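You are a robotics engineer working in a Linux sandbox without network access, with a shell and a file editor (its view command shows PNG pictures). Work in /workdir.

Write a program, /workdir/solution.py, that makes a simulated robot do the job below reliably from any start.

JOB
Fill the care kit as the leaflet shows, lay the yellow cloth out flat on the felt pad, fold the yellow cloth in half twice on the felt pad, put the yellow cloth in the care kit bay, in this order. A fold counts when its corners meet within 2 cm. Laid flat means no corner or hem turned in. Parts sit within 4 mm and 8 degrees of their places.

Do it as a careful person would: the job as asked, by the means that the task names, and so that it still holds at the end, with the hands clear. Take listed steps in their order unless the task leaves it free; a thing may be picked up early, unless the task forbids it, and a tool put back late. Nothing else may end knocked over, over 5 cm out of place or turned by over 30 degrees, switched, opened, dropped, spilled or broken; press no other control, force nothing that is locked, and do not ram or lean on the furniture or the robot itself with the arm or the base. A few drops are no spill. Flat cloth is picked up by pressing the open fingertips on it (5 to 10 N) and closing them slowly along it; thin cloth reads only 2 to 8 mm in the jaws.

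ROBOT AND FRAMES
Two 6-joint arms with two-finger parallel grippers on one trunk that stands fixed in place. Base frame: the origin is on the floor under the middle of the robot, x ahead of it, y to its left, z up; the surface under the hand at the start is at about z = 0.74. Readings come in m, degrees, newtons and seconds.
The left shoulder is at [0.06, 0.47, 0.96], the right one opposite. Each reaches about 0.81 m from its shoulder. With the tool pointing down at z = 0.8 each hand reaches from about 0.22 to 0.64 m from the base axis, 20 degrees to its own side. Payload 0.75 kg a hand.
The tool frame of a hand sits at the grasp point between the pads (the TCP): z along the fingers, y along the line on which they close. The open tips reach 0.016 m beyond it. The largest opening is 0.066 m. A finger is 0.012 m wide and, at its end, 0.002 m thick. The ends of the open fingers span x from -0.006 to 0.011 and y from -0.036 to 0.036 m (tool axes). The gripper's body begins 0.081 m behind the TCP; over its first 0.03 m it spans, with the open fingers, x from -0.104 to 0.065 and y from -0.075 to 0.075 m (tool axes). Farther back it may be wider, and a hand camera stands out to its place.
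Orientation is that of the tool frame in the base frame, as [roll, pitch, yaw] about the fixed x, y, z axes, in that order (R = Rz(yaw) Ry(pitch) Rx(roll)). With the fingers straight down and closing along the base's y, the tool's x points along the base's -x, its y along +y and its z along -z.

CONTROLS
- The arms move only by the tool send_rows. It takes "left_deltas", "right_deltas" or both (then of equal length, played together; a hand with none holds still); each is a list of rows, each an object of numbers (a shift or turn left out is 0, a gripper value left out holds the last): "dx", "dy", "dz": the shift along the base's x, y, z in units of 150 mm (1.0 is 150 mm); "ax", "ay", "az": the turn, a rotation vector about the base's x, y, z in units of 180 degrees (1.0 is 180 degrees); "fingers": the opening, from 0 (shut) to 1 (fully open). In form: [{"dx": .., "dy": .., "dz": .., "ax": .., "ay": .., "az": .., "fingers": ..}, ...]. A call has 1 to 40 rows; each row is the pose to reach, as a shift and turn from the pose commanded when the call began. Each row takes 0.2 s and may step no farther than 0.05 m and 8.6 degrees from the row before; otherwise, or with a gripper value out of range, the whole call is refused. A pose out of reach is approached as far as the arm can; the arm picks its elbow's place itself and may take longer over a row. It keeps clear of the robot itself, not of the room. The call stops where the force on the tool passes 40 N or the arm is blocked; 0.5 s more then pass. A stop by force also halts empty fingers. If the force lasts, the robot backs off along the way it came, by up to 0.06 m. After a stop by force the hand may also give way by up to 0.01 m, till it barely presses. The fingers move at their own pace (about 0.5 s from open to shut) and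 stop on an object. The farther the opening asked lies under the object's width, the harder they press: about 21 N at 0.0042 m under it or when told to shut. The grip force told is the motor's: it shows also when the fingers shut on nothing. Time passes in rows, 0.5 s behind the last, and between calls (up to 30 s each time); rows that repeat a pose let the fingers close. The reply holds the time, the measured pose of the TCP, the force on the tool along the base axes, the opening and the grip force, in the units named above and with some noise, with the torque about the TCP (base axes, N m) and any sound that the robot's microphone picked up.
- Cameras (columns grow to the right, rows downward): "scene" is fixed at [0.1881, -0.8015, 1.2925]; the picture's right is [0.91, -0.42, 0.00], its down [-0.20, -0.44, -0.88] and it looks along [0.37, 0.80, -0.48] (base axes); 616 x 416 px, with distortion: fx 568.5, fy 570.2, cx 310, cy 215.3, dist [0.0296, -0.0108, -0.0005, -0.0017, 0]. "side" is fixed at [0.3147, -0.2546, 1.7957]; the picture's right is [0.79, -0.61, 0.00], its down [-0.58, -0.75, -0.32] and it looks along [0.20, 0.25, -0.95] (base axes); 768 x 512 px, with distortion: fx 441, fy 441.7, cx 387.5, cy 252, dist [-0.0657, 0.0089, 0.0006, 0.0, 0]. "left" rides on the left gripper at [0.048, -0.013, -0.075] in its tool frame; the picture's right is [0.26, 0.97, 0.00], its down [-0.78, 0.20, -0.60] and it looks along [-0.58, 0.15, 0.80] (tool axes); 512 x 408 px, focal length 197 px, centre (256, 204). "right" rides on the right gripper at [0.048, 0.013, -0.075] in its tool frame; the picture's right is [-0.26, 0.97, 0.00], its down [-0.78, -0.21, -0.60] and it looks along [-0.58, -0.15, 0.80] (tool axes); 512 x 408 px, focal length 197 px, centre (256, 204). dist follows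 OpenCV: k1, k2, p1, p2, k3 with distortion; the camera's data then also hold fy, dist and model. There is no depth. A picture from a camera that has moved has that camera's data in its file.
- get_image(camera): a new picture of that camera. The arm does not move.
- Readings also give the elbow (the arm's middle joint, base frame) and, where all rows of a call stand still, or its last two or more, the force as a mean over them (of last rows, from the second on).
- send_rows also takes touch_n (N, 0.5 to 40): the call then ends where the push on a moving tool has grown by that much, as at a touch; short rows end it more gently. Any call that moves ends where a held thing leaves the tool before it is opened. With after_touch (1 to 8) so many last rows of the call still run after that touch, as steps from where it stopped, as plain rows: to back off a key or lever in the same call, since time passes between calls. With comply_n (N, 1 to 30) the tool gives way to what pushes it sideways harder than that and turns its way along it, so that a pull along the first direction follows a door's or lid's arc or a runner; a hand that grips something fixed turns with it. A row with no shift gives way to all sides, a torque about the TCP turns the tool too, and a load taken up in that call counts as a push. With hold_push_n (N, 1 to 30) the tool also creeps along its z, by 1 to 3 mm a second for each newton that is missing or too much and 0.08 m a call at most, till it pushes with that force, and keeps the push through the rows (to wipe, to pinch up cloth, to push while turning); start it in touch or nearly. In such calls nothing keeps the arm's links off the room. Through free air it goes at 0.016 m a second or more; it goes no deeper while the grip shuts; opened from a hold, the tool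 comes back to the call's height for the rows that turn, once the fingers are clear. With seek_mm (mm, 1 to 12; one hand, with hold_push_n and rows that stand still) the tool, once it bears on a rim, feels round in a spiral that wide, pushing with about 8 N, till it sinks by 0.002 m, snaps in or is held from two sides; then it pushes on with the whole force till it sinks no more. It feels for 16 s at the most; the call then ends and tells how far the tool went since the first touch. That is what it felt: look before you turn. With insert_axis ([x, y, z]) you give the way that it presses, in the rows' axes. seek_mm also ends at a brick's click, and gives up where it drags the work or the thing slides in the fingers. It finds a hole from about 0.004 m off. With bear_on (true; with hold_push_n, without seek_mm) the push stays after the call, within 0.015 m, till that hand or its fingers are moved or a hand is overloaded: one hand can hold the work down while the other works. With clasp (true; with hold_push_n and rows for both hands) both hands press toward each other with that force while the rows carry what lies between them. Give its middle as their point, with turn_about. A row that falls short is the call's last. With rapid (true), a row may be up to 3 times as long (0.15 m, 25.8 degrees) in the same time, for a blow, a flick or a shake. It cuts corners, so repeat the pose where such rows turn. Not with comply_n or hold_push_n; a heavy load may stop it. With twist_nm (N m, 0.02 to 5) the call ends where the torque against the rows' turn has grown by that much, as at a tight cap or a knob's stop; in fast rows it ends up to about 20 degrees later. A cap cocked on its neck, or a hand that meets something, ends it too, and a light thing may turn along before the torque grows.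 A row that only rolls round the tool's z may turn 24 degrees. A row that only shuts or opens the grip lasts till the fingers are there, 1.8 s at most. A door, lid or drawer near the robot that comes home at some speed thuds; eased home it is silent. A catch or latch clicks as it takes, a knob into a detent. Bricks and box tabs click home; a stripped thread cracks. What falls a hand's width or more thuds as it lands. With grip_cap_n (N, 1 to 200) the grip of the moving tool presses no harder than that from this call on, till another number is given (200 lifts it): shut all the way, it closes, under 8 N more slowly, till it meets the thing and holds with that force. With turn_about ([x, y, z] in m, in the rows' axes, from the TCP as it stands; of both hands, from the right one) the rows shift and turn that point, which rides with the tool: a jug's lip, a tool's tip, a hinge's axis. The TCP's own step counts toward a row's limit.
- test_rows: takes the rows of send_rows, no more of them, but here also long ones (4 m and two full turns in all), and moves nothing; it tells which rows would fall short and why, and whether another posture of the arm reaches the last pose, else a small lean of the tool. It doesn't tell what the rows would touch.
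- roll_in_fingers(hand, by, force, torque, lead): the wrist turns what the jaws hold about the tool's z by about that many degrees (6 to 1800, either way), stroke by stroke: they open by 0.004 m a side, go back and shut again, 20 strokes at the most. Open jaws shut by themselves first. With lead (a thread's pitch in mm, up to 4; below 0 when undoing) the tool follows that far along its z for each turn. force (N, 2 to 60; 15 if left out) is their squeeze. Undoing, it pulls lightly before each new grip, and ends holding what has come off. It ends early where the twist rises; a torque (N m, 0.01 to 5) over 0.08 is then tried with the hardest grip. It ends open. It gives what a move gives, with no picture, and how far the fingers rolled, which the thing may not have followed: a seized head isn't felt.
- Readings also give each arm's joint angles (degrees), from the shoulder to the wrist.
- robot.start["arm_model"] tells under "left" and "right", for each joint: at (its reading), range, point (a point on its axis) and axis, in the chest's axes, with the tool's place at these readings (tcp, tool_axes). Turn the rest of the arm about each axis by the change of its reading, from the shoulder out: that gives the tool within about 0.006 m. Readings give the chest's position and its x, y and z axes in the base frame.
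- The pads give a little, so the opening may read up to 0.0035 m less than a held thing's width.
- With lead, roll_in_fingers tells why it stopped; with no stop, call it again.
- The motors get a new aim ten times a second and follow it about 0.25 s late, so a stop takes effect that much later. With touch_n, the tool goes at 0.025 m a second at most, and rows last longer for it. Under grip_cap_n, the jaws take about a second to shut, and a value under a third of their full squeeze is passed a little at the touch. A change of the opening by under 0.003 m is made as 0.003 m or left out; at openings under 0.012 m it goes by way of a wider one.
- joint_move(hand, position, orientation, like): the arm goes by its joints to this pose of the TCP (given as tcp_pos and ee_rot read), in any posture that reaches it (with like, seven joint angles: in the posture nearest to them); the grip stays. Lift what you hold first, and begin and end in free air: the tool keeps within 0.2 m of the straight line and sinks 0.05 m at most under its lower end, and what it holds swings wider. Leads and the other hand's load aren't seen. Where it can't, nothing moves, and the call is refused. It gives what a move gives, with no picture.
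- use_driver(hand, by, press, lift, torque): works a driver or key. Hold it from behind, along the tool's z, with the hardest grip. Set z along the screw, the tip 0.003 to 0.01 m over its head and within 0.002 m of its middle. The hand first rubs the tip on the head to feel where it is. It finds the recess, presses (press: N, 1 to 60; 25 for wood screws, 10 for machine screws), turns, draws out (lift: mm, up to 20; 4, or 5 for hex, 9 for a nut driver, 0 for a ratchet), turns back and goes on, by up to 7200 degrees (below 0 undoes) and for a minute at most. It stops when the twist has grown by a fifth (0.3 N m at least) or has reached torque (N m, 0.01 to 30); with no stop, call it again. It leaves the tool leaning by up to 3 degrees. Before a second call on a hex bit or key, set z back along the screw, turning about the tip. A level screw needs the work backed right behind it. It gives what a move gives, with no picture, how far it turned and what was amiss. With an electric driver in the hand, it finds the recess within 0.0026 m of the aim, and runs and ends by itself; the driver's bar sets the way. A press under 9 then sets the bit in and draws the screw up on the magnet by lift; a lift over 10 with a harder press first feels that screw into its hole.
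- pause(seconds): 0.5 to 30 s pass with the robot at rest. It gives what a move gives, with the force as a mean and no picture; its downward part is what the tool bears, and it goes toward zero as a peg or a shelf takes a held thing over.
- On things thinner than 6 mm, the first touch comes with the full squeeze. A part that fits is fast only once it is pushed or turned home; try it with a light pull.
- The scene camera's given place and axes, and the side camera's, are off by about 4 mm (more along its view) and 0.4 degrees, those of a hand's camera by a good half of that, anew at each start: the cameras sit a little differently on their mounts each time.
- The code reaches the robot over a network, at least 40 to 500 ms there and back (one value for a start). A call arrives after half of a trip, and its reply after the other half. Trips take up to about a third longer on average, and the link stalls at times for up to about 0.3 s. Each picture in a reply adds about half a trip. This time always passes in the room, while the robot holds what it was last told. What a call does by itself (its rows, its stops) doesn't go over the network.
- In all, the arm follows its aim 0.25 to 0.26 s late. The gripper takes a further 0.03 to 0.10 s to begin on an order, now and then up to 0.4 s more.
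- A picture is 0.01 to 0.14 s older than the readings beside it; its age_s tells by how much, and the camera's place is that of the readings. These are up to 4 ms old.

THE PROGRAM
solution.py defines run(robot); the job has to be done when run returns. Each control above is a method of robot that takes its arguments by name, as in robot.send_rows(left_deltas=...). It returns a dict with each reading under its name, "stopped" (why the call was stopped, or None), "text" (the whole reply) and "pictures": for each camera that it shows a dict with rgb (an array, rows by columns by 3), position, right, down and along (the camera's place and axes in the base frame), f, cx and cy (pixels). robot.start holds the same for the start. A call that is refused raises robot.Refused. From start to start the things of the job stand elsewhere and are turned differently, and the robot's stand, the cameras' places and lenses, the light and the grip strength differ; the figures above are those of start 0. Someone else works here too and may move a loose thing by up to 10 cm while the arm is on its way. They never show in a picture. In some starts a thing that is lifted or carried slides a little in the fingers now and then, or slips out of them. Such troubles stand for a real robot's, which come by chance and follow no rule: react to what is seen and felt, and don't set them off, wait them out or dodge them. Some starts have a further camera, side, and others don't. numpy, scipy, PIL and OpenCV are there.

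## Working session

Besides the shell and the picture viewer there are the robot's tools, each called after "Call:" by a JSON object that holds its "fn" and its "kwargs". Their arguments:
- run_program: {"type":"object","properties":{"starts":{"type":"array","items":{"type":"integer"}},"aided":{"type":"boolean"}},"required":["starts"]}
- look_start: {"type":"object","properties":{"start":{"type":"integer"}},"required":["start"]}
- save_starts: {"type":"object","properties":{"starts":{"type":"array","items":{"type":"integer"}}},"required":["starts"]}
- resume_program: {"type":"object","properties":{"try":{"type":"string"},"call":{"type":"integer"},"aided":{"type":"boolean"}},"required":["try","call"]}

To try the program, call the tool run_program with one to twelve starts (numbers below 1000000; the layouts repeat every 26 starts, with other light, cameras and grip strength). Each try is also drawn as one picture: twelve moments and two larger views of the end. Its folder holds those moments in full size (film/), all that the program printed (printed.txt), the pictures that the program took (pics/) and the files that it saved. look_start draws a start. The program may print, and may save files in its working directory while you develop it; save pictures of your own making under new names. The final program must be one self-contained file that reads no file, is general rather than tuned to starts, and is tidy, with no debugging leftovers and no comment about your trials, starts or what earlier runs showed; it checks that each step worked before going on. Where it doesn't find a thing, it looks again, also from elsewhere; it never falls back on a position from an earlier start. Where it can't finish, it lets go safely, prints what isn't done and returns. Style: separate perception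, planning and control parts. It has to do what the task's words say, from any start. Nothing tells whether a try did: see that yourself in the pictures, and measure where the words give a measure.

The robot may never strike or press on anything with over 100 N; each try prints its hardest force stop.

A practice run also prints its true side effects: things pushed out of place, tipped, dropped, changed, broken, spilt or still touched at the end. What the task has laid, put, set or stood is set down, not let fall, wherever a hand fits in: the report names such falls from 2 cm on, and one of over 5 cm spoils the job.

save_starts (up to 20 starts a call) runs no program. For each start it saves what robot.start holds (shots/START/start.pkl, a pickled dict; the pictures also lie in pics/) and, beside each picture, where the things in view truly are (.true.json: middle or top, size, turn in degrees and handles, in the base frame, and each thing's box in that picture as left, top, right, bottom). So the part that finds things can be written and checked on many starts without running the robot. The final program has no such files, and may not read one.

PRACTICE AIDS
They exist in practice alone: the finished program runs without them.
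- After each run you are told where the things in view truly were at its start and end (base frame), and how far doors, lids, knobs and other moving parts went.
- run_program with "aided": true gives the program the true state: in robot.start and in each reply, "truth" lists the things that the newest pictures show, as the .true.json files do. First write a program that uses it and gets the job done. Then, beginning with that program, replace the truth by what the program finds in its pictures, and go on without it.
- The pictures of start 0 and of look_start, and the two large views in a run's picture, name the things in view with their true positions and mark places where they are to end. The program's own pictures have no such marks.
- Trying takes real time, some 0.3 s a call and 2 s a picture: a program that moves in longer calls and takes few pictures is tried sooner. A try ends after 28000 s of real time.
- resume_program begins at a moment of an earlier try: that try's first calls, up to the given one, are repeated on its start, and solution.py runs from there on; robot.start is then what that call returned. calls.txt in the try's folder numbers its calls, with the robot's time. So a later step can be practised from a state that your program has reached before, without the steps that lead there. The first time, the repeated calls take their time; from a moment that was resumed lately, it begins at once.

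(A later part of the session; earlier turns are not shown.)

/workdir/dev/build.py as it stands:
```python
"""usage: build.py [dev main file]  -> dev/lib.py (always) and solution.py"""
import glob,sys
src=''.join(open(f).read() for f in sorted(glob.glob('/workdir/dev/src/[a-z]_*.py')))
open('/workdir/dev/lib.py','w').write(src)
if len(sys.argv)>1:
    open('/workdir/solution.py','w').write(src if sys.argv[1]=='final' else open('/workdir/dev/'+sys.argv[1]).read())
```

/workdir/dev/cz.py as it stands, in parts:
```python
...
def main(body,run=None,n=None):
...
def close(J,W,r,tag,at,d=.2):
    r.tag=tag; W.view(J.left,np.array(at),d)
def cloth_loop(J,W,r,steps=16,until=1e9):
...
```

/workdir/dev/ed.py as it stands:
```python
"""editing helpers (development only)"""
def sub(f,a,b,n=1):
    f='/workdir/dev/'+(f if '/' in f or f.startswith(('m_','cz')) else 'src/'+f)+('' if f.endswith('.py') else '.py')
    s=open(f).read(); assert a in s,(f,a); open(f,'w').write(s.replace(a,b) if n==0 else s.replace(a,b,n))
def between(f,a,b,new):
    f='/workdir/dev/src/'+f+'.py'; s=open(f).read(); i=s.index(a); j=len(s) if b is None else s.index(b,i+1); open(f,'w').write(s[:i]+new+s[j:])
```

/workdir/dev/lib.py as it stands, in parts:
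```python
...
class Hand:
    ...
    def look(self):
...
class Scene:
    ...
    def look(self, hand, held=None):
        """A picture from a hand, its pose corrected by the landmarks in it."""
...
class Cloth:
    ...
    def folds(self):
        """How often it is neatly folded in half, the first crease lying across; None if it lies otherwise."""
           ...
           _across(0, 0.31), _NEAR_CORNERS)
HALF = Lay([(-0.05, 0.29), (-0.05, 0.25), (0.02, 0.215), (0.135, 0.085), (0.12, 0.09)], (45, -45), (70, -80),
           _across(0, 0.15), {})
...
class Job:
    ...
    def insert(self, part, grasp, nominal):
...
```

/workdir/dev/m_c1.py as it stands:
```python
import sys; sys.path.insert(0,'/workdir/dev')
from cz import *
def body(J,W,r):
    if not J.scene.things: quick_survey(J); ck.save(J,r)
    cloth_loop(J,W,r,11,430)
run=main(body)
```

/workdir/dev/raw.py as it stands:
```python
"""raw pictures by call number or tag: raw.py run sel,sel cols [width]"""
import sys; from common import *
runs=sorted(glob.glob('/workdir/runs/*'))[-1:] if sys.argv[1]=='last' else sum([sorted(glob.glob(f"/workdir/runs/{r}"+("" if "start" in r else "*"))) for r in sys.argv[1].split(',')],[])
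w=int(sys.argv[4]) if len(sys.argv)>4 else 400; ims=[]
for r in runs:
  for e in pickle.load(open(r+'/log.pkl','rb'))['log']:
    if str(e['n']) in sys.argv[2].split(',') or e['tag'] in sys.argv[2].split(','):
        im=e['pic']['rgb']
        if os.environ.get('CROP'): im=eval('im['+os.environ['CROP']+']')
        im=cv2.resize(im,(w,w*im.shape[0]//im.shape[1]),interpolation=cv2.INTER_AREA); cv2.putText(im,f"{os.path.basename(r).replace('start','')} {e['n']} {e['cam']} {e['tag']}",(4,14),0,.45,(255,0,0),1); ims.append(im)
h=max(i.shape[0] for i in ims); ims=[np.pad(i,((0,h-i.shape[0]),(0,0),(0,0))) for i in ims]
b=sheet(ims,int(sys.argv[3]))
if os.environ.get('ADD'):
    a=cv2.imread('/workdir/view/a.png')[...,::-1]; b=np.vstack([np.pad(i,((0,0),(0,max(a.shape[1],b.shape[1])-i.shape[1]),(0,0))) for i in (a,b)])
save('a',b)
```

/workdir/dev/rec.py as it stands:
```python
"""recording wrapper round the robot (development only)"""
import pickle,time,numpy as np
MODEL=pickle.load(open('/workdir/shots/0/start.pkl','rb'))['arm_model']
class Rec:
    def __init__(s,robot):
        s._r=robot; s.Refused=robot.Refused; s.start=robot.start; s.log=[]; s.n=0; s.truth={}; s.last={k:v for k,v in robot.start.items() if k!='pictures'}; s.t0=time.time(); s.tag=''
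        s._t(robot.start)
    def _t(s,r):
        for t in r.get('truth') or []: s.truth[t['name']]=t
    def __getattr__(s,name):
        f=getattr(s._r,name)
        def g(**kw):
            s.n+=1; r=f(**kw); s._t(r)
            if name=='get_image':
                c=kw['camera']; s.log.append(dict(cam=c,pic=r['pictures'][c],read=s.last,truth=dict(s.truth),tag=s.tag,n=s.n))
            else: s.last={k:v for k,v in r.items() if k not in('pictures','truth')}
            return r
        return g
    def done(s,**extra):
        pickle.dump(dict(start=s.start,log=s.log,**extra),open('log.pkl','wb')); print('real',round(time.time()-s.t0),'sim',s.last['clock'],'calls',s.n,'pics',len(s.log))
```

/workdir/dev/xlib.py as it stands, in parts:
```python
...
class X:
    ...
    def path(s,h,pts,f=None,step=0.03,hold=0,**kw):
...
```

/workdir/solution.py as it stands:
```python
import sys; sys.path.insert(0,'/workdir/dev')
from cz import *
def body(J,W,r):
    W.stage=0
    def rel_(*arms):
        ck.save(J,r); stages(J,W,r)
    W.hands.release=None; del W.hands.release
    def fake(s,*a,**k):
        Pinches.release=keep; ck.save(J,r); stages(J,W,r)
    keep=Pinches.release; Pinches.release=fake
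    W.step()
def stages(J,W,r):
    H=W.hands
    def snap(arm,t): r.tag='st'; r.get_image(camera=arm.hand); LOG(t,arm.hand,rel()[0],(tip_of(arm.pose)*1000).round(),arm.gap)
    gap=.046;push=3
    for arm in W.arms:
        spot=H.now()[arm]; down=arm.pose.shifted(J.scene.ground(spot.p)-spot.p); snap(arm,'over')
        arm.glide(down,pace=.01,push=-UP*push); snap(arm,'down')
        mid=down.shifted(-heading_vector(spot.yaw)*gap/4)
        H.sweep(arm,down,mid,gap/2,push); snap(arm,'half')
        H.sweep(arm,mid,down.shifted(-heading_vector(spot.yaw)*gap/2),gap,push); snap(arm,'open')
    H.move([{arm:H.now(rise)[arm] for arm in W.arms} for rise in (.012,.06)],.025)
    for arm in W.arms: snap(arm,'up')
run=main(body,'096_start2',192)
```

View /workdir/view/a.png

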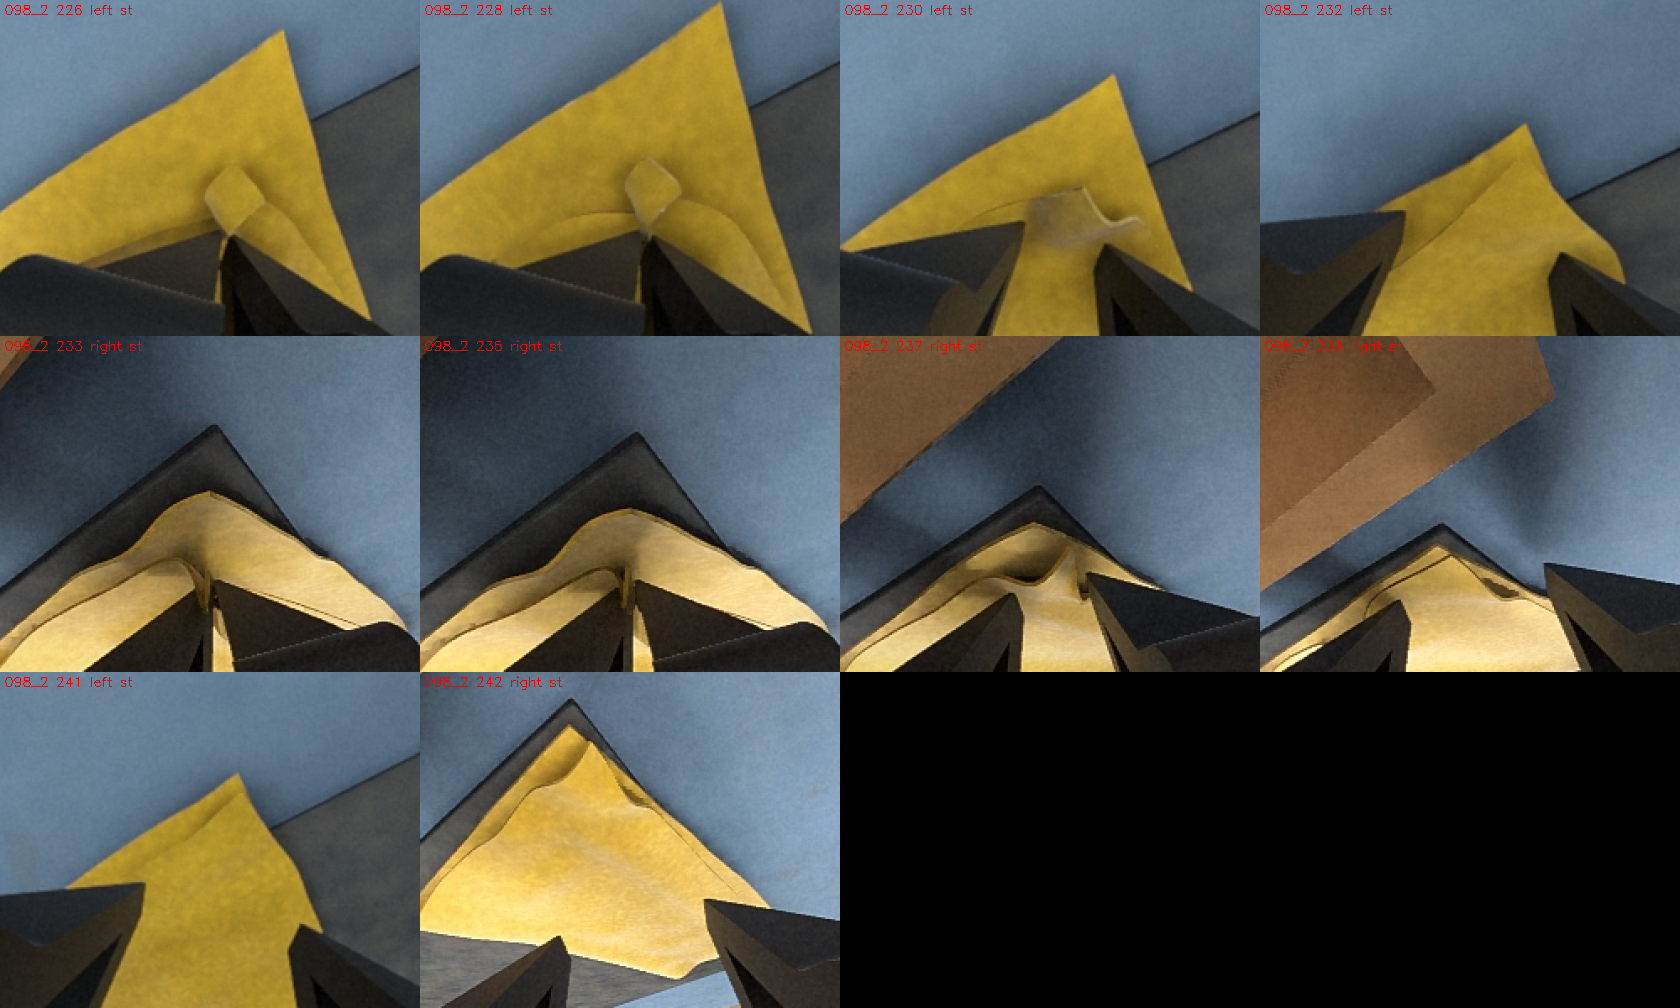

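```bash
cd /workdir/dev; cat > /tmp/e2.py <<'E'
from ed import *
sub('d_zcloth','[(-0.05, 0.29), (-0.05, 0.25), (0.02, 0.215), (0.135, 0.085), (0.12, 0.09)]','[(-0.02, 0.29), (-0.02, 0.25), (0.045, 0.215), (0.125, 0.1), (0.118, 0.09)]')
E
PYTHONPATH=. python /tmp/e2.py; cat > m_d1.py <<'E'
import sys; sys.path.insert(0,'/workdir/dev')
from cz import *
def body(J,W,r):
    W.hands.grips.clear(); W.stage=1
    cloth_loop(J,W,r,1)
    r.tag='after'; c=W.look(W.around,.36); c.folds()
    close(J,W,r,'after',c.middle,.2)
run=main(body,'098_start2',243)
E
python build.py m_d1.py; python -c "import lib"
```

```text
(no output)
```

Call:
{"fn": "resume_program", "kwargs": {"try": "098_start2", "call": 243, "aided": true}}

```text
start 2: the program ran to its end; ended at 478 s after 23 calls; force stops 0; side effects: none; picture: runs/099_start2/film.png
truly, at the start (base frame, m): care kit tray middle [0.493, -0.066, 0.753], turned -86.0 degrees; small oil bottle middle [0.761, -0.21, 0.783], turned -106.0 degrees; beeswax tin middle [0.686, -0.246, 0.752], turned -94.0 degrees; round wax dauber middle [0.613, -0.239, 0.776], turned -73.0 degrees; cork rubbing block middle [0.578, -0.328, 0.756], turned -51.0 degrees; cream filler stick middle [0.425, -0.289, 0.774], turned -64.0 degrees; orange filler stick middle [0.44, -0.225, 0.774], turned -64.0 degrees; red filler stick middle [0.462, -0.27, 0.774], turned -64.0 degrees; black filler stick middle [0.403, -0.244, 0.774], turned -64.0 degrees; yellow cloth middle [0.54, 0.29, 0.763], its own corners [[0.505, 0.279, 0.744], [0.56, 0.209, 0.744], [0.48, 0.26, 0.769], [0.612, 0.382, 0.748]], 20% lying open; felt pad top [0.555, 0.265, 0.743], turned -90.0 degrees; care kit bay top [0.439, -0.07, 0.746], turned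 -86.0 degrees
truly, at the end (base frame, m): care kit tray middle [0.493, -0.055, 0.753], turned -91.0 degrees; small oil bottle middle [0.761, -0.21, 0.783], turned -106.0 degrees; beeswax tin middle [0.686, -0.246, 0.752], turned -94.0 degrees; round wax dauber middle [0.613, -0.239, 0.776], turned -73.0 degrees; cork rubbing block middle [0.578, -0.328, 0.756], turned -51.0 degrees; cream filler stick middle [0.425, -0.289, 0.774], turned -64.0 degrees; orange filler stick middle [0.44, -0.225, 0.774], turned -64.0 degrees; red filler stick middle [0.462, -0.27, 0.774], turned -64.0 degrees; black filler stick middle [0.403, -0.244, 0.774], turned -64.0 degrees; yellow cloth middle [0.422, 0.308, 0.747], its own corners [[0.355, 0.368, 0.741], [0.358, 0.366, 0.749], [0.352, 0.369, 0.747], [0.36, 0.371, 0.742]], 27% lying open; felt pad top [0.555, 0.265, 0.743], turned -90.0 degrees; care kit bay top [0.439, -0.054, 0.746], turned -91.0 degrees; wax stick block middle [0.433, -0.257, 0.749], turned -64.0 degrees
real 79 sim 477.5 calls 266 pics 5
```

```bash
cd /workdir; cat runs/099_start2/log.txt | grep -v reg | cut -c1-220; CROP="0:230,100:410" python dev/raw.py last after,fold_again, 4 460
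```

```text
shape 0.501 [141. 285.] [140, 280, 133, 280] 0.98 [0.5, 0.4, 0.8, 0.6] (0.51, [[0, 0, 0], [29, -276, 5], [26, -269, 7], [5, -1, 9]], [8, 10, 269, 270, 276, 278])
[249] t=448 fold_again
  choose 0.1 [[46.0, 51.0, 68.0, -1.0, 63.0, 52.0]]
  pressed [ 0.5 -1.1  1.8]
  scoop left [2.1 0.1 4.8] gap 0.0032
ck 260
shape 0.263 [146. 147.] [146, 140, 137, 136] 0.96 [0.5, 0.7, 1.1, 0.8] (0.27, [[0, 0, 0], [3, -2, 8], [-3, 1, 6], [5, 3, 1]], [6, 7, 7, 9, 9, 10])
ck 266
```

View /workdir/view/a.png

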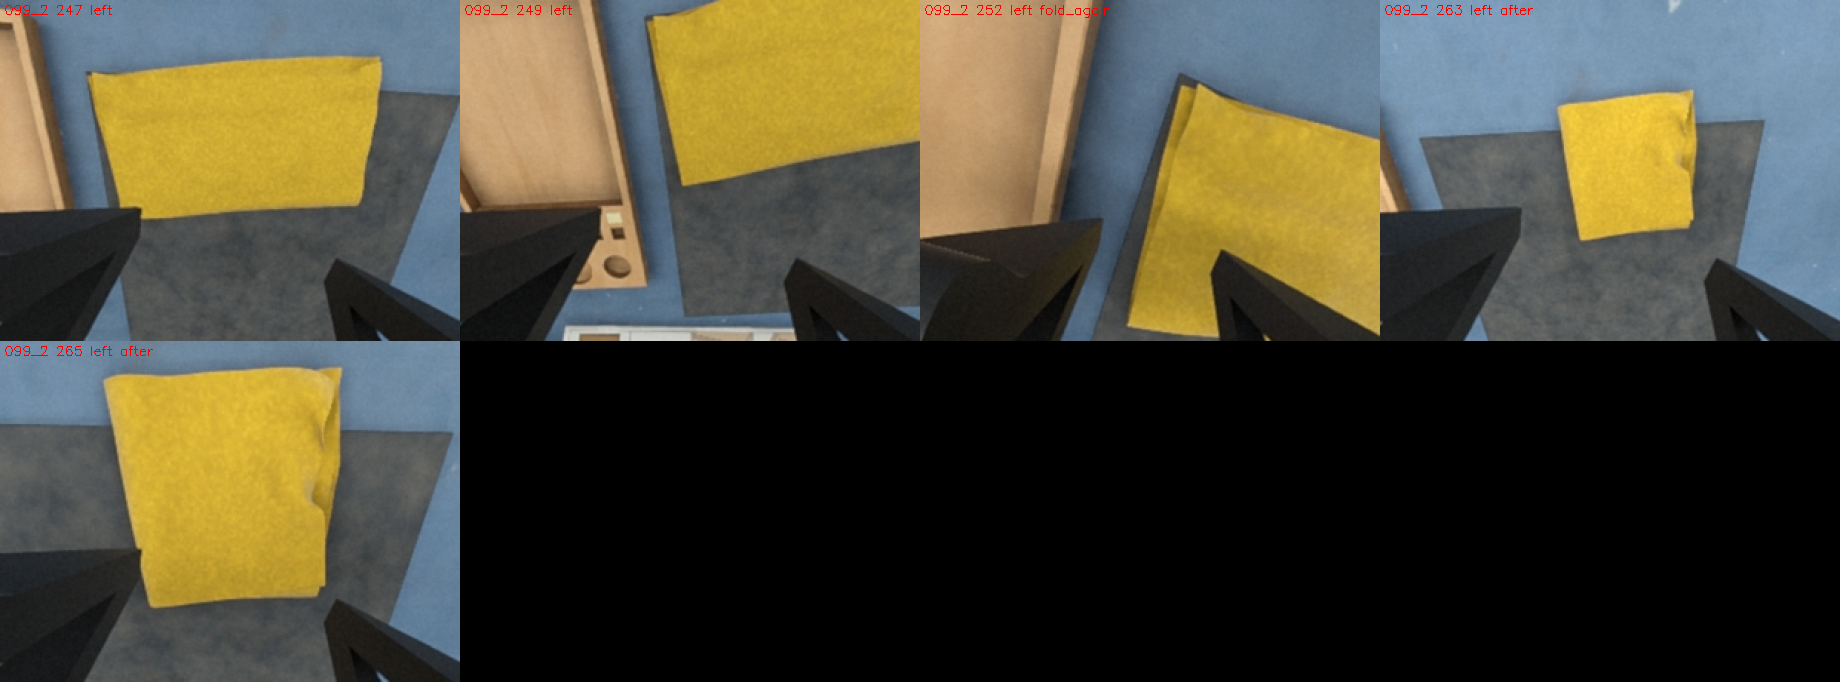

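```bash
cd /workdir/dev; sed -i 's/cloth_loop(J,W,r,11,430)/cloth_loop(J,W,r,16,520)/' m_c1.py; python build.py m_c1.py; cat > sum.sh <<'E'
#!/bin/bash
cd /workdir; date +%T; for d in runs/$1*; do echo "== ${d##*_}" $(grep -E "^shape|^\[|MISHAP|DONE|TIME|below|  span|STOPPED.*force|by rows" $d/log.txt | sed -E 's/^shape ([0-9.]+) \[([0-9. ]*)\] .* \(([0-9.]+), \[\[.*\]\], \[([0-9]+), ([0-9]+), ([0-9]+), ([0-9]+), ([0-9]+), ([0-9]+)\]\)/<\3 \4,\5,\9>/; s/^\[([0-9]+)\] t=[0-9]+ (catch|take_|lay_)?/\1:/; s/_lowest/catch/; s/neighbour/nb/; s/  span 0//; s/\[\[0, 0, 0\].*\]\], //; s/STOPPED stopped in row [0-9]+ //; s/; the comman.*//; s/\.0([],])/\1/g; s/, /,/g' | cut -c1-${2:-110}); done
E
```

```text
(no output)
```

Call:
{"fn": "run_program", "kwargs": {"starts": [0,1,2,3,4,5,6,8,9,10,13,16], "aided": true}}

```text
start 0: the program ran to its end; ended at 669 s after 409 calls; force stops 0; side effects: none; picture: runs/100_start0/film.png
truly, at the start (base frame, m): care kit tray middle [0.501, -0.112, 0.753], turned -95.0 degrees; small oil bottle middle [0.746, -0.207, 0.783], turned -114.0 degrees; beeswax tin middle [0.707, -0.355, 0.752], turned -89.0 degrees; round wax dauber middle [0.672, -0.287, 0.776], turned -94.0 degrees; cork rubbing block middle [0.628, -0.389, 0.756], turned -110.0 degrees; cream filler stick middle [0.456, -0.35, 0.774], turned -77.0 degrees; orange filler stick middle [0.485, -0.291, 0.774], turned -77.0 degrees; red filler stick middle [0.496, -0.34, 0.774], turned -77.0 degrees; black filler stick middle [0.444, -0.301, 0.774], turned -77.0 degrees; yellow cloth middle [0.54, 0.24, 0.763], its own corners [[0.505, 0.229, 0.744], [0.56, 0.159, 0.744], [0.48, 0.21, 0.769], [0.612, 0.332, 0.748]], 20% lying open; felt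 pad top [0.555, 0.215, 0.743], turned -90.0 degrees; care kit bay top [0.448, -0.107, 0.746], turned -95.0 degrees; wax stick block middle [0.47, -0.32, 0.749], turned -77.0 degrees
truly, at the end (base frame, m): care kit tray middle [0.501, -0.112, 0.753], turned -95.0 degrees; small oil bottle middle [0.746, -0.207, 0.783], turned -114.0 degrees; beeswax tin middle [0.707, -0.355, 0.752], turned -89.0 degrees; round wax dauber middle [0.672, -0.287, 0.776], turned -94.0 degrees; cork rubbing block middle [0.628, -0.389, 0.756], turned -110.0 degrees; cream filler stick middle [0.456, -0.35, 0.774], turned -77.0 degrees; orange filler stick middle [0.485, -0.291, 0.774], turned -77.0 degrees; red filler stick middle [0.496, -0.34, 0.774], turned -77.0 degrees; black filler stick middle [0.444, -0.301, 0.774], turned -77.0 degrees; yellow cloth middle [0.416, 0.169, 0.748], its own corners [[0.233, 0.182, 0.75], [0.422, 0.344, 0.744], [0.556, 0.125, 0.75], [0.418, -0.003, 0.755]], 77% lying open; felt pad top [0.555, 0.215, 0.743], turned -90.0 degrees; care kit bay top [0.448, -0.107, 0.746], turned -95.0 degrees; wax stick block middle [0.47, -0.32, 0.749], turned -77.0 degrees
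real 1613 sim 669.1 calls 409 pics 73

start 1: the program ran to its end; ended at 237 s after 145 calls; force stops 0; side effects: none; picture: runs/100_start1/film.png
truly, at the start (base frame, m): care kit tray middle [0.507, -0.142, 0.753], turned -90.0 degrees; small oil bottle middle [0.735, -0.321, 0.783], turned -107.0 degrees; beeswax tin middle [0.681, -0.426, 0.752], turned -116.0 degrees; round wax dauber middle [0.59, -0.329, 0.776], turned -96.0 degrees; cork rubbing block middle [0.611, -0.442, 0.756], turned -103.0 degrees; cream filler stick middle [0.459, -0.397, 0.774], turned -86.0 degrees; orange filler stick middle [0.497, -0.344, 0.774], turned -86.0 degrees; red filler stick middle [0.501, -0.394, 0.774], turned -86.0 degrees; black filler stick middle [0.455, -0.347, 0.774], turned -86.0 degrees; yellow cloth middle [0.539, 0.19, 0.763], its own corners [[0.505, 0.179, 0.744], [0.56, 0.109, 0.744], [0.48, 0.16, 0.769], [0.612, 0.282, 0.748]], 20% lying open; felt pad top [0.555, 0.165, 0.743], turned -90.0 degrees; care kit bay top [0.453, -0.143, 0.746], turned -90.0 degrees; wax stick block middle [0.478, -0.37, 0.749], turned -86.0 degrees
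truly, at the end (base frame, m): care kit tray middle [0.507, -0.142, 0.753], turned -90.0 degrees; small oil bottle middle [0.735, -0.321, 0.783], turned -107.0 degrees; beeswax tin middle [0.681, -0.426, 0.752], turned -116.0 degrees; round wax dauber middle [0.59, -0.329, 0.776], turned -96.0 degrees; cork rubbing block middle [0.611, -0.442, 0.756], turned -103.0 degrees; cream filler stick middle [0.459, -0.397, 0.774], turned -86.0 degrees; orange filler stick middle [0.497, -0.344, 0.774], turned -86.0 degrees; red filler stick middle [0.501, -0.394, 0.774], turned -86.0 degrees; black filler stick middle [0.455, -0.347, 0.774], turned -86.0 degrees; yellow cloth middle [0.44, 0.135, 0.744], its own corners [[0.306, 0.275, 0.746], [0.575, 0.268, 0.744], [0.572, -0.008, 0.744], [0.303, 0.003, 0.744]], 97% lying open; felt pad top [0.555, 0.165, 0.743], turned -90.0 degrees; care kit bay top [0.453, -0.143, 0.746], turned -90.0 degrees; wax stick block middle [0.478, -0.37, 0.749], turned -86.0 degrees
dir/dev/cz.py", line 67, in cloth_loop
    if W.step(): LOG('DONE',r.last['clock'],rel()); return
       ~~~~~~^^
  File "/workdir/dev/lib.py", line 2321, in step
    elif folds == 0 and self.stage != 0 and self.off_pad(cloth).any():
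                                            ~~~~~~~~~~~~^^^^^^^
  File "/workdir/dev/lib.py", line 2283, in off_pad
    if (np.abs(points) < half - 0.001).all():
                         ~~~~~^~~~~~~
TypeError: unsupported operand type(s) for -: 'tuple' and 'float'

real 692 sim 237.3 calls 145 pics 33

start 2: the program ran to its end; ended at 569 s after 294 calls; force stops 0; side effects: none; picture: runs/100_start2/film.png
truly, at the start (base frame, m): care kit tray middle [0.493, -0.066, 0.753], turned -86.0 degrees; small oil bottle middle [0.761, -0.21, 0.783], turned -106.0 degrees; beeswax tin middle [0.686, -0.246, 0.752], turned -94.0 degrees; round wax dauber middle [0.613, -0.239, 0.776], turned -73.0 degrees; cork rubbing block middle [0.578, -0.328, 0.756], turned -51.0 degrees; cream filler stick middle [0.425, -0.289, 0.774], turned -64.0 degrees; orange filler stick middle [0.44, -0.225, 0.774], turned -64.0 degrees; red filler stick middle [0.462, -0.27, 0.774], turned -64.0 degrees; black filler stick middle [0.403, -0.244, 0.774], turned -64.0 degrees; yellow cloth middle [0.54, 0.29, 0.763], its own corners [[0.505, 0.279, 0.744], [0.56, 0.209, 0.744], [0.48, 0.26, 0.769], [0.612, 0.382, 0.748]], 20% lying open; felt pad top [0.555, 0.265, 0.743], turned -90.0 degrees; care kit bay top [0.439, -0.07, 0.746], turned -86.0 degrees
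truly, at the end (base frame, m): care kit tray middle [0.493, -0.066, 0.753], turned -86.0 degrees; small oil bottle middle [0.761, -0.21, 0.783], turned -106.0 degrees; beeswax tin middle [0.686, -0.246, 0.752], turned -94.0 degrees; round wax dauber middle [0.613, -0.239, 0.776], turned -73.0 degrees; cork rubbing block middle [0.578, -0.328, 0.756], turned -51.0 degrees; cream filler stick middle [0.425, -0.289, 0.774], turned -64.0 degrees; orange filler stick middle [0.44, -0.225, 0.774], turned -64.0 degrees; red filler stick middle [0.462, -0.27, 0.774], turned -64.0 degrees; black filler stick middle [0.403, -0.244, 0.774], turned -64.0 degrees; yellow cloth middle [0.389, 0.258, 0.755], its own corners [[0.522, 0.285, 0.744], [0.364, 0.291, 0.746], [0.445, 0.227, 0.793], [0.291, 0.281, 0.741]], 22% lying open; felt pad top [0.555, 0.265, 0.743], turned -90.0 degrees; care kit bay top [0.439, -0.07, 0.746], turned -86.0 degrees; wax stick block middle [0.433, -0.257, 0.749], turned -64.0 degrees
real 1518 sim 568.9 calls 294 pics 69

start 3: the program ran to its end; ended at 583 s after 296 calls; force stops 0; side effects: none; picture: runs/100_start3/film.png
truly, at the start (base frame, m): care kit tray middle [0.575, 0.036, 0.753], turned -89.0 degrees; small oil bottle middle [0.692, -0.1, 0.783], turned -89.0 degrees; beeswax tin middle [0.664, -0.165, 0.752], turned -72.0 degrees; round wax dauber middle [0.494, -0.097, 0.776], turned -114.0 degrees; cork rubbing block middle [0.558, -0.234, 0.756], turned -62.0 degrees; cream filler stick middle [0.345, -0.166, 0.774], turned -97.0 degrees; orange filler stick middle [0.392, -0.121, 0.774], turned -97.0 degrees; red filler stick middle [0.387, -0.171, 0.774], turned -97.0 degrees; black filler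 stick middle [0.351, -0.116, 0.774], turned -97.0 degrees; yellow cloth middle [0.54, 0.39, 0.763], its own corners [[0.505, 0.379, 0.744], [0.56, 0.309, 0.744], [0.48, 0.36, 0.769], [0.612, 0.482, 0.748]], 20% lying open; felt pad top [0.555, 0.365, 0.743], turned -90.0 degrees; care kit bay top [0.521, 0.035, 0.746], turned -89.0 degrees; blue marking crayon middle [0.31, -0.97, 0.748], turned -90.0 degrees
truly, at the end (base frame, m): care kit tray middle [0.575, 0.036, 0.753], turned -89.0 degrees; small oil bottle middle [0.692, -0.1, 0.783], turned -89.0 degrees; beeswax tin middle [0.664, -0.165, 0.752], turned -72.0 degrees; round wax dauber middle [0.494, -0.097, 0.776], turned -114.0 degrees; cork rubbing block middle [0.558, -0.234, 0.756], turned -62.0 degrees; cream filler stick middle [0.345, -0.166, 0.774], turned -97.0 degrees; orange filler stick middle [0.392, -0.121, 0.774], turned -97.0 degrees; red filler stick middle [0.387, -0.171, 0.774], turned -97.0 degrees; black filler stick middle [0.351, -0.116, 0.774], turned -97.0 degrees; yellow cloth middle [0.364, 0.207, 0.75], its own corners [[0.51, 0.181, 0.746], [0.394, 0.342, 0.754], [0.202, 0.197, 0.747], [0.375, 0.031, 0.741]], 69% lying open; felt pad top [0.555, 0.365, 0.743], turned -90.0 degrees; care kit bay top [0.521, 0.035, 0.746], turned -89.0 degrees; wax stick block middle [0.369, -0.143, 0.749], turned -97.0 degrees
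real 1342 sim 582.4 calls 296 pics 60

start 4: the program ran to its end; ended at 640 s after 342 calls; force stops 1, the hardest at 40 N; side effects: none; picture: runs/100_start4/film.png
truly, at the start (base frame, m): care kit tray middle [0.479, -0.076, 0.753], turned -89.0 degrees; small oil bottle middle [0.715, -0.228, 0.783], turned -79.0 degrees; beeswax tin middle [0.737, -0.297, 0.752], turned -79.0 degrees; round wax dauber middle [0.702, -0.158, 0.776], turned -101.0 degrees; cork rubbing block middle [0.639, -0.268, 0.756], turned -125.0 degrees; cream filler stick middle [0.465, -0.304, 0.774], turned -91.0 degrees; orange filler stick middle [0.508, -0.255, 0.774], turned -91.0 degrees; red filler stick middle [0.507, -0.305, 0.774], turned -91.0 degrees; black filler stick middle [0.466, -0.254, 0.774], turned -91.0 degrees; yellow cloth middle [0.54, 0.29, 0.763], its own corners [[0.505, 0.279, 0.744], [0.56, 0.209, 0.744], [0.48, 0.26, 0.769], [0.612, 0.382, 0.748]], 20% lying open; felt pad top [0.555, 0.265, 0.743], turned -90.0 degrees; care kit bay top [0.425, -0.077, 0.746], turned -89.0 degrees
truly, at the end (base frame, m): care kit tray middle [0.479, -0.076, 0.753], turned -89.0 degrees; small oil bottle middle [0.715, -0.228, 0.783], turned -79.0 degrees; beeswax tin middle [0.737, -0.297, 0.752], turned -79.0 degrees; round wax dauber middle [0.702, -0.158, 0.776], turned -101.0 degrees; cork rubbing block middle [0.639, -0.268, 0.756], turned -125.0 degrees; cream filler stick middle [0.465, -0.304, 0.774], turned -91.0 degrees; orange filler stick middle [0.508, -0.255, 0.774], turned -91.0 degrees; red filler stick middle [0.507, -0.305, 0.774], turned -91.0 degrees; black filler stick middle [0.466, -0.254, 0.774], turned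 -91.0 degrees; yellow cloth middle [0.387, 0.222, 0.75], its own corners [[0.496, 0.164, 0.755], [0.364, 0.141, 0.741], [0.22, 0.17, 0.741], [0.407, 0.363, 0.755]], 44% lying open; felt pad top [0.555, 0.265, 0.743], turned -90.0 degrees; care kit bay top [0.425, -0.077, 0.746], turned -89.0 degrees; wax stick block middle [0.487, -0.279, 0.749], turned -91.0 degrees
real 1426 sim 639.4 calls 342 pics 69

start 5: the program ran to its end; ended at 570 s after 339 calls; force stops 1, the hardest at 40 N; side effects: none; picture: runs/100_start5/film.png
truly, at the start (base frame, m): care kit tray middle [0.518, -0.095, 0.753], turned -93.0 degrees; small oil bottle middle [0.682, -0.248, 0.783], turned -70.0 degrees; beeswax tin middle [0.628, -0.343, 0.752], turned -80.0 degrees; round wax dauber middle [0.541, -0.276, 0.776], turned -91.0 degrees; cork rubbing block middle [0.523, -0.351, 0.756], turned -86.0 degrees; cream filler stick middle [0.42, -0.332, 0.774], turned -96.0 degrees; orange filler stick middle [0.466, -0.286, 0.774], turned -96.0 degrees; red filler stick middle [0.461, -0.336, 0.774], turned -96.0 degrees; black filler stick middle [0.425, -0.282, 0.774], turned -96.0 degrees; yellow cloth middle [0.54, 0.24, 0.763], its own corners [[0.505, 0.229, 0.744], [0.56, 0.159, 0.744], [0.48, 0.21, 0.769], [0.612, 0.332, 0.748]], 20% lying open; felt pad top [0.555, 0.215, 0.743], turned -90.0 degrees; care kit bay top [0.464, -0.092, 0.746], turned -93.0 degrees; wax stick block middle [0.443, -0.309, 0.749], turned -96.0 degrees
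truly, at the end (base frame, m): care kit tray middle [0.518, -0.095, 0.753], turned -93.0 degrees; small oil bottle middle [0.682, -0.248, 0.783], turned -70.0 degrees; beeswax tin middle [0.628, -0.343, 0.752], turned -80.0 degrees; round wax dauber middle [0.541, -0.276, 0.776], turned -91.0 degrees; cork rubbing block middle [0.523, -0.351, 0.756], turned -86.0 degrees; cream filler stick middle [0.42, -0.332, 0.774], turned -96.0 degrees; orange filler stick middle [0.466, -0.286, 0.774], turned -96.0 degrees; red filler stick middle [0.461, -0.336, 0.774], turned -96.0 degrees; black filler stick middle [0.425, -0.282, 0.774], turned -96.0 degrees; yellow cloth middle [0.44, 0.186, 0.746], its own corners [[0.307, 0.062, 0.751], [0.326, 0.321, 0.741], [0.579, 0.266, 0.744], [0.549, 0.073, 0.756]], 84% lying open; felt pad top [0.555, 0.215, 0.743], turned -90.0 degrees; care kit bay top [0.464, -0.092, 0.746], turned -93.0 degrees; wax stick block middle [0.443, -0.309, 0.749], turned -96.0 degrees
real 1631 sim 570.2 calls 339 pics 69

start 6: the program ran to its end; ended at 363 s after 180 calls; force stops 0; side effects: none; picture: runs/100_start6/film.png
truly, at the start (base frame, m): care kit tray middle [0.545, -0.154, 0.753], turned -90.0 degrees; small oil bottle middle [0.753, -0.283, 0.783], turned -113.0 degrees; beeswax tin middle [0.691, -0.365, 0.752], turned -61.0 degrees; round wax dauber middle [0.595, -0.332, 0.776], turned -106.0 degrees; cork rubbing block middle [0.56, -0.396, 0.756], turned -77.0 degrees; cream filler stick middle [0.454, -0.367, 0.774], turned -66.0 degrees; orange filler stick middle [0.472, -0.304, 0.774], turned -66.0 degrees; red filler stick middle [0.492, -0.349, 0.774], turned -66.0 degrees; black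 filler stick middle [0.434, -0.321, 0.774], turned -66.0 degrees; yellow cloth middle [0.539, 0.19, 0.763], its own corners [[0.505, 0.179, 0.744], [0.56, 0.109, 0.744], [0.48, 0.16, 0.769], [0.612, 0.282, 0.748]], 20% lying open; felt pad top [0.555, 0.165, 0.743], turned -90.0 degrees; care kit bay top [0.491, -0.154, 0.746], turned -90.0 degrees; wax stick block middle [0.463, -0.335, 0.749], turned -66.0 degrees
truly, at the end (base frame, m): care kit tray middle [0.545, -0.154, 0.753], turned -90.0 degrees; small oil bottle middle [0.753, -0.283, 0.783], turned -113.0 degrees; beeswax tin middle [0.691, -0.365, 0.752], turned -61.0 degrees; round wax dauber middle [0.595, -0.332, 0.776], turned -106.0 degrees; cork rubbing block middle [0.56, -0.396, 0.756], turned -77.0 degrees; cream filler stick middle [0.454, -0.367, 0.774], turned -66.0 degrees; orange filler stick middle [0.472, -0.304, 0.774], turned -66.0 degrees; red filler stick middle [0.492, -0.349, 0.774], turned -66.0 degrees; black filler stick middle [0.434, -0.321, 0.774], turned -66.0 degrees; yellow cloth middle [0.436, 0.138, 0.744], its own corners [[0.566, 0.001, 0.754], [0.563, 0.266, 0.761], [0.299, 0.274, 0.741], [0.301, 0.003, 0.744]], 98% lying open; felt pad top [0.555, 0.165, 0.743], turned -90.0 degrees; care kit bay top [0.491, -0.154, 0.746], turned -90.0 degrees; wax stick block middle [0.463, -0.335, 0.749], turned -66.0 degrees
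dir/dev/cz.py", line 67, in cloth_loop
    if W.step(): LOG('DONE',r.last['clock'],rel()); return
       ~~~~~~^^
  File "/workdir/dev/lib.py", line 2321, in step
    elif folds == 0 and self.stage != 0 and self.off_pad(cloth).any():
                                            ~~~~~~~~~~~~^^^^^^^
  File "/workdir/dev/lib.py", line 2283, in off_pad
    if (np.abs(points) < half - 0.001).all():
                         ~~~~~^~~~~~~
TypeError: unsupported operand type(s) for -: 'tuple' and 'float'

real 885 sim 362.4 calls 180 pics 39

start 8: the program ran to its end; ended at 602 s after 348 calls; force stops 0; side effects: none; picture: runs/100_start8/film.png
truly, at the start (base frame, m): care kit tray middle [0.501, -0.068, 0.753], turned -88.0 degrees; small oil bottle middle [0.675, -0.223, 0.783], turned -107.0 degrees; beeswax tin middle [0.674, -0.323, 0.752], turned -101.0 degrees; round wax dauber middle [0.491, -0.203, 0.776], turned -105.0 degrees; cork rubbing block middle [0.581, -0.309, 0.756], turned -119.0 degrees; cream filler stick middle [0.392, -0.267, 0.774], turned -87.0 degrees; orange filler stick middle [0.432, -0.215, 0.774], turned -87.0 degrees; red filler stick middle [0.434, -0.265, 0.774], turned -87.0 degrees; black filler stick middle [0.39, -0.217, 0.774], turned -87.0 degrees; yellow cloth middle [0.54, 0.29, 0.763], its own corners [[0.505, 0.279, 0.744], [0.56, 0.209, 0.744], [0.48, 0.26, 0.769], [0.612, 0.382, 0.748]], 20% lying open; felt pad top [0.555, 0.265, 0.743], turned -90.0 degrees; care kit bay top [0.447, -0.07, 0.746], turned -88.0 degrees; orange pocket tape middle [0.248, -1.06, 0.753], turned -90.0 degrees
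truly, at the end (base frame, m): care kit tray middle [0.501, -0.068, 0.753], turned -88.0 degrees; small oil bottle middle [0.675, -0.223, 0.783], turned -107.0 degrees; beeswax tin middle [0.674, -0.323, 0.752], turned -101.0 degrees; round wax dauber middle [0.491, -0.203, 0.776], turned -105.0 degrees; cork rubbing block middle [0.581, -0.309, 0.756], turned -119.0 degrees; cream filler stick middle [0.392, -0.267, 0.774], turned -87.0 degrees; orange filler stick middle [0.432, -0.215, 0.774], turned -87.0 degrees; red filler stick middle [0.434, -0.265, 0.774], turned -87.0 degrees; black filler stick middle [0.39, -0.217, 0.774], turned -87.0 degrees; yellow cloth middle [0.408, 0.231, 0.76], its own corners [[0.521, 0.265, 0.746], [0.342, 0.249, 0.744], [0.471, 0.175, 0.744], [0.334, 0.26, 0.755]], 21% lying open; felt pad top [0.555, 0.265, 0.743], turned -90.0 degrees; care kit bay top [0.447, -0.07, 0.746], turned -88.0 degrees; wax stick block middle [0.412, -0.241, 0.749], turned -87.0 degrees
real 1530 sim 602.1 calls 348 pics 75

start 9: the program ran to its end; ended at 544 s after 262 calls; force stops 0; side effects: none; picture: runs/100_start9/film.png
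truly, at the start (base frame, m): care kit tray middle [0.492, 0.053, 0.753], turned -93.0 degrees; small oil bottle middle [0.648, -0.123, 0.783], turned -64.0 degrees; beeswax tin middle [0.634, -0.238, 0.752], turned -118.0 degrees; round wax dauber middle [0.506, -0.122, 0.776], turned -83.0 degrees; cork rubbing block middle [0.54, -0.239, 0.756], turned -57.0 degrees; cream filler stick middle [0.368, -0.146, 0.774], turned -93.0 degrees; orange filler stick middle [0.413, -0.099, 0.774], turned -93.0 degrees; red filler stick middle [0.41, -0.148, 0.774], turned -93.0 degrees; black filler stick middle [0.371, -0.096, 0.774], turned -93.0 degrees; yellow cloth middle [0.54, 0.39, 0.763], its own corners [[0.505, 0.379, 0.744], [0.56, 0.309, 0.744], [0.48, 0.36, 0.769], [0.612, 0.482, 0.748]], 20% lying open; felt pad top [0.555, 0.365, 0.743], turned -90.0 degrees; care kit bay top [0.438, 0.056, 0.746], turned -93.0 degrees; wax stick block middle [0.391, -0.122, 0.749], turned -93.0 degrees
truly, at the end (base frame, m): care kit tray middle [0.492, 0.053, 0.753], turned -93.0 degrees; small oil bottle middle [0.648, -0.123, 0.783], turned -64.0 degrees; beeswax tin middle [0.634, -0.238, 0.752], turned -118.0 degrees; round wax dauber middle [0.506, -0.122, 0.776], turned -83.0 degrees; cork rubbing block middle [0.54, -0.239, 0.756], turned -57.0 degrees; cream filler stick middle [0.368, -0.146, 0.774], turned -93.0 degrees; orange filler stick middle [0.413, -0.099, 0.774], turned -93.0 degrees; red filler stick middle [0.41, -0.148, 0.774], turned -93.0 degrees; black filler stick middle [0.371, -0.096, 0.774], turned -93.0 degrees; yellow cloth middle [0.375, 0.194, 0.751], its own corners [[0.194, 0.198, 0.741], [0.384, 0.36, 0.767], [0.55, 0.181,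 0.744], [0.377, 0.012, 0.747]], 84% lying open; felt pad top [0.555, 0.365, 0.743], turned -90.0 degrees; care kit bay top [0.438, 0.056, 0.746], turned -93.0 degrees; wax stick block middle [0.391, -0.122, 0.749], turned -93.0 degrees
real 1376 sim 543.4 calls 262 pics 56

start 10: the program ran to its end; ended at 776 s after 398 calls; force stops 0; side effects: none; picture: runs/100_start10/film.png
truly, at the start (base frame, m): care kit tray middle [0.482, -0.046, 0.753], turned -92.0 degrees; small oil bottle middle [0.753, -0.198, 0.783], turned -123.0 degrees; beeswax tin middle [0.671, -0.272, 0.752], turned -58.0 degrees; round wax dauber middle [0.525, -0.186, 0.776], turned -69.0 degrees; cork rubbing block middle [0.596, -0.218, 0.756], turned -68.0 degrees; cream filler stick middle [0.421, -0.313, 0.774], turned -56.0 degrees; orange filler stick middle [0.428, -0.248, 0.774], turned -56.0 degrees; red filler stick middle [0.456, -0.289, 0.774], turned -56.0 degrees; black filler stick middle [0.393, -0.271, 0.774], turned -56.0 degrees; yellow cloth middle [0.54, 0.29, 0.763], its own corners [[0.505, 0.279, 0.744], [0.56, 0.209, 0.744], [0.48, 0.26, 0.769], [0.612, 0.382, 0.748]], 20% lying open; felt pad top [0.555, 0.265, 0.743], turned -90.0 degrees; care kit bay top [0.428, -0.044, 0.746], turned -92.0 degrees; orange pocket tape middle [0.248, -1.06, 0.753], turned -90.0 degrees; blue marking crayon middle [0.31, -1.07, 0.748], turned -90.0 degrees
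truly, at the end (base frame, m): care kit tray middle [0.482, -0.046, 0.753], turned -92.0 degrees; small oil bottle middle [0.753, -0.198, 0.783], turned -123.0 degrees; beeswax tin middle [0.671, -0.272, 0.752], turned -58.0 degrees; round wax dauber middle [0.525, -0.186, 0.776], turned -69.0 degrees; cork rubbing block middle [0.596, -0.218, 0.756], turned -68.0 degrees; cream filler stick middle [0.421, -0.313, 0.774], turned -56.0 degrees; orange filler stick middle [0.428, -0.248, 0.774], turned -56.0 degrees; red filler stick middle [0.456, -0.289, 0.774], turned -56.0 degrees; black filler stick middle [0.393, -0.271, 0.774], turned -56.0 degrees; yellow cloth middle [0.395, 0.177, 0.748], its own corners [[0.412, 0.003, 0.755], [0.514, 0.136, 0.744], [0.392, 0.369, 0.751], [0.211, 0.172, 0.741]], 81% lying open; felt pad top [0.555, 0.265, 0.743], turned -90.0 degrees; care kit bay top [0.428, -0.044, 0.746], turned -92.0 degrees
real 1745 sim 775.7 calls 398 pics 83

start 13: the program ran to its end; ended at 290 s after 168 calls; force stops 0; side effects: none; picture: runs/100_start13/film.png
truly, at the start (base frame, m): care kit tray middle [0.562, -0.122, 0.753], turned -91.0 degrees; small oil bottle middle [0.792, -0.271, 0.783], turned -71.0 degrees; beeswax tin middle [0.707, -0.3, 0.752], turned -73.0 degrees; round wax dauber middle [0.603, -0.283, 0.776], turned -112.0 degrees; cork rubbing block middle [0.562, -0.363, 0.756], turned -119.0 degrees; cream filler stick middle [0.415, -0.337, 0.774], turned -74.0 degrees; orange filler stick middle [0.441, -0.277, 0.774], turned -74.0 degrees; red filler stick middle [0.455, -0.325, 0.774], turned -74.0 degrees; black filler stick middle [0.401, -0.289, 0.774], turned -74.0 degrees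; yellow cloth middle [0.589, 0.24, 0.763], its own corners [[0.555, 0.229, 0.744], [0.61, 0.159, 0.744], [0.53, 0.21, 0.769], [0.662, 0.332, 0.748]], 20% lying open; felt pad top [0.605, 0.215, 0.743], turned -90.0 degrees; care kit bay top [0.508, -0.122, 0.746], turned -91.0 degrees; wax stick block middle [0.428, -0.307, 0.749], turned -74.0 degrees
truly, at the end (base frame, m): care kit tray middle [0.562, -0.122, 0.753], turned -91.0 degrees; small oil bottle middle [0.792, -0.271, 0.783], turned -71.0 degrees; beeswax tin middle [0.707, -0.3, 0.752], turned -73.0 degrees; round wax dauber middle [0.603, -0.283, 0.776], turned -112.0 degrees; cork rubbing block middle [0.562, -0.363, 0.756], turned -119.0 degrees; cream filler stick middle [0.415, -0.337, 0.774], turned -74.0 degrees; orange filler stick middle [0.441, -0.277, 0.774], turned -74.0 degrees; red filler stick middle [0.455, -0.325, 0.774], turned -74.0 degrees; black filler stick middle [0.401, -0.289, 0.774], turned -74.0 degrees; yellow cloth middle [0.478, 0.153, 0.744], its own corners [[0.594, -0.002, 0.747], [0.618, 0.254, 0.744], [0.356, 0.304, 0.744], [0.33, 0.032, 0.742]], 99% lying open; felt pad top [0.605, 0.215, 0.743], turned -90.0 degrees; care kit bay top [0.508, -0.122, 0.746], turned -91.0 degrees; wax stick block middle [0.428, -0.307, 0.749], turned -74.0 degrees
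dir/dev/cz.py", line 67, in cloth_loop
    if W.step(): LOG('DONE',r.last['clock'],rel()); return
       ~~~~~~^^
  File "/workdir/dev/lib.py", line 2321, in step
    elif folds == 0 and self.stage != 0 and self.off_pad(cloth).any():
                                            ~~~~~~~~~~~~^^^^^^^
  File "/workdir/dev/lib.py", line 2283, in off_pad
    if (np.abs(points) < half - 0.001).all():
                         ~~~~~^~~~~~~
TypeError: unsupported operand type(s) for -: 'tuple' and 'float'

real 764 sim 290.1 calls 168 pics 35

start 16: the program ran to its end; ended at 586 s after 337 calls; force stops 0; side effects: none; picture: runs/100_start16/film.png
truly, at the start (base frame, m): care kit tray middle [0.515, -0.061, 0.753], turned -85.0 degrees; small oil bottle middle [0.727, -0.144, 0.783], turned -94.0 degrees; beeswax tin middle [0.651, -0.327, 0.752], turned -58.0 degrees; round wax dauber middle [0.558, -0.222, 0.776], turned -66.0 degrees; cork rubbing block middle [0.557, -0.338, 0.756], turned -73.0 degrees; cream filler stick middle [0.39, -0.269, 0.774], turned -114.0 degrees; orange filler stick middle [0.448, -0.24, 0.774], turned -114.0 degrees; red filler stick middle [0.428, -0.286, 0.774], turned -114.0 degrees; black filler stick middle [0.41, -0.223, 0.774], turned -114.0 degrees; yellow cloth middle [0.54, 0.29, 0.763], its own corners [[0.505, 0.279, 0.744], [0.56, 0.209, 0.744], [0.48, 0.26, 0.769], [0.612, 0.382, 0.748]], 20% lying open; felt pad top [0.555, 0.265, 0.743], turned -90.0 degrees; care kit bay top [0.461, -0.066, 0.746], turned -85.0 degrees; wax stick block middle [0.419, -0.255, 0.749], turned -114.0 degrees
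truly, at the end (base frame, m): care kit tray middle [0.515, -0.061, 0.753], turned -85.0 degrees; small oil bottle middle [0.727, -0.144, 0.783], turned -94.0 degrees; beeswax tin middle [0.651, -0.327, 0.752], turned -58.0 degrees; round wax dauber middle [0.558, -0.222, 0.776], turned -66.0 degrees; cork rubbing block middle [0.557, -0.338, 0.756], turned -73.0 degrees; cream filler stick middle [0.39, -0.269, 0.774], turned -114.0 degrees; orange filler stick middle [0.448, -0.24, 0.774], turned -114.0 degrees; red filler stick middle [0.428, -0.286, 0.774], turned -114.0 degrees; black filler stick middle [0.41, -0.223, 0.774], turned -114.0 degrees; yellow cloth middle [0.512, 0.034, 0.76], its own corners [[0.449, -0.002, 0.75], [0.528, -0.007, 0.777], [0.627, 0.107, 0.755], [0.469, -0.066, 0.775]], 29% lying open; felt pad top [0.555, 0.265, 0.743], turned -90.0 degrees; care kit bay top [0.461, -0.066, 0.746], turned -85.0 degrees; wax stick block middle [0.419, -0.255, 0.749], turned -114.0 degrees
real 1496 sim 585.7 calls 337 pics 71
```

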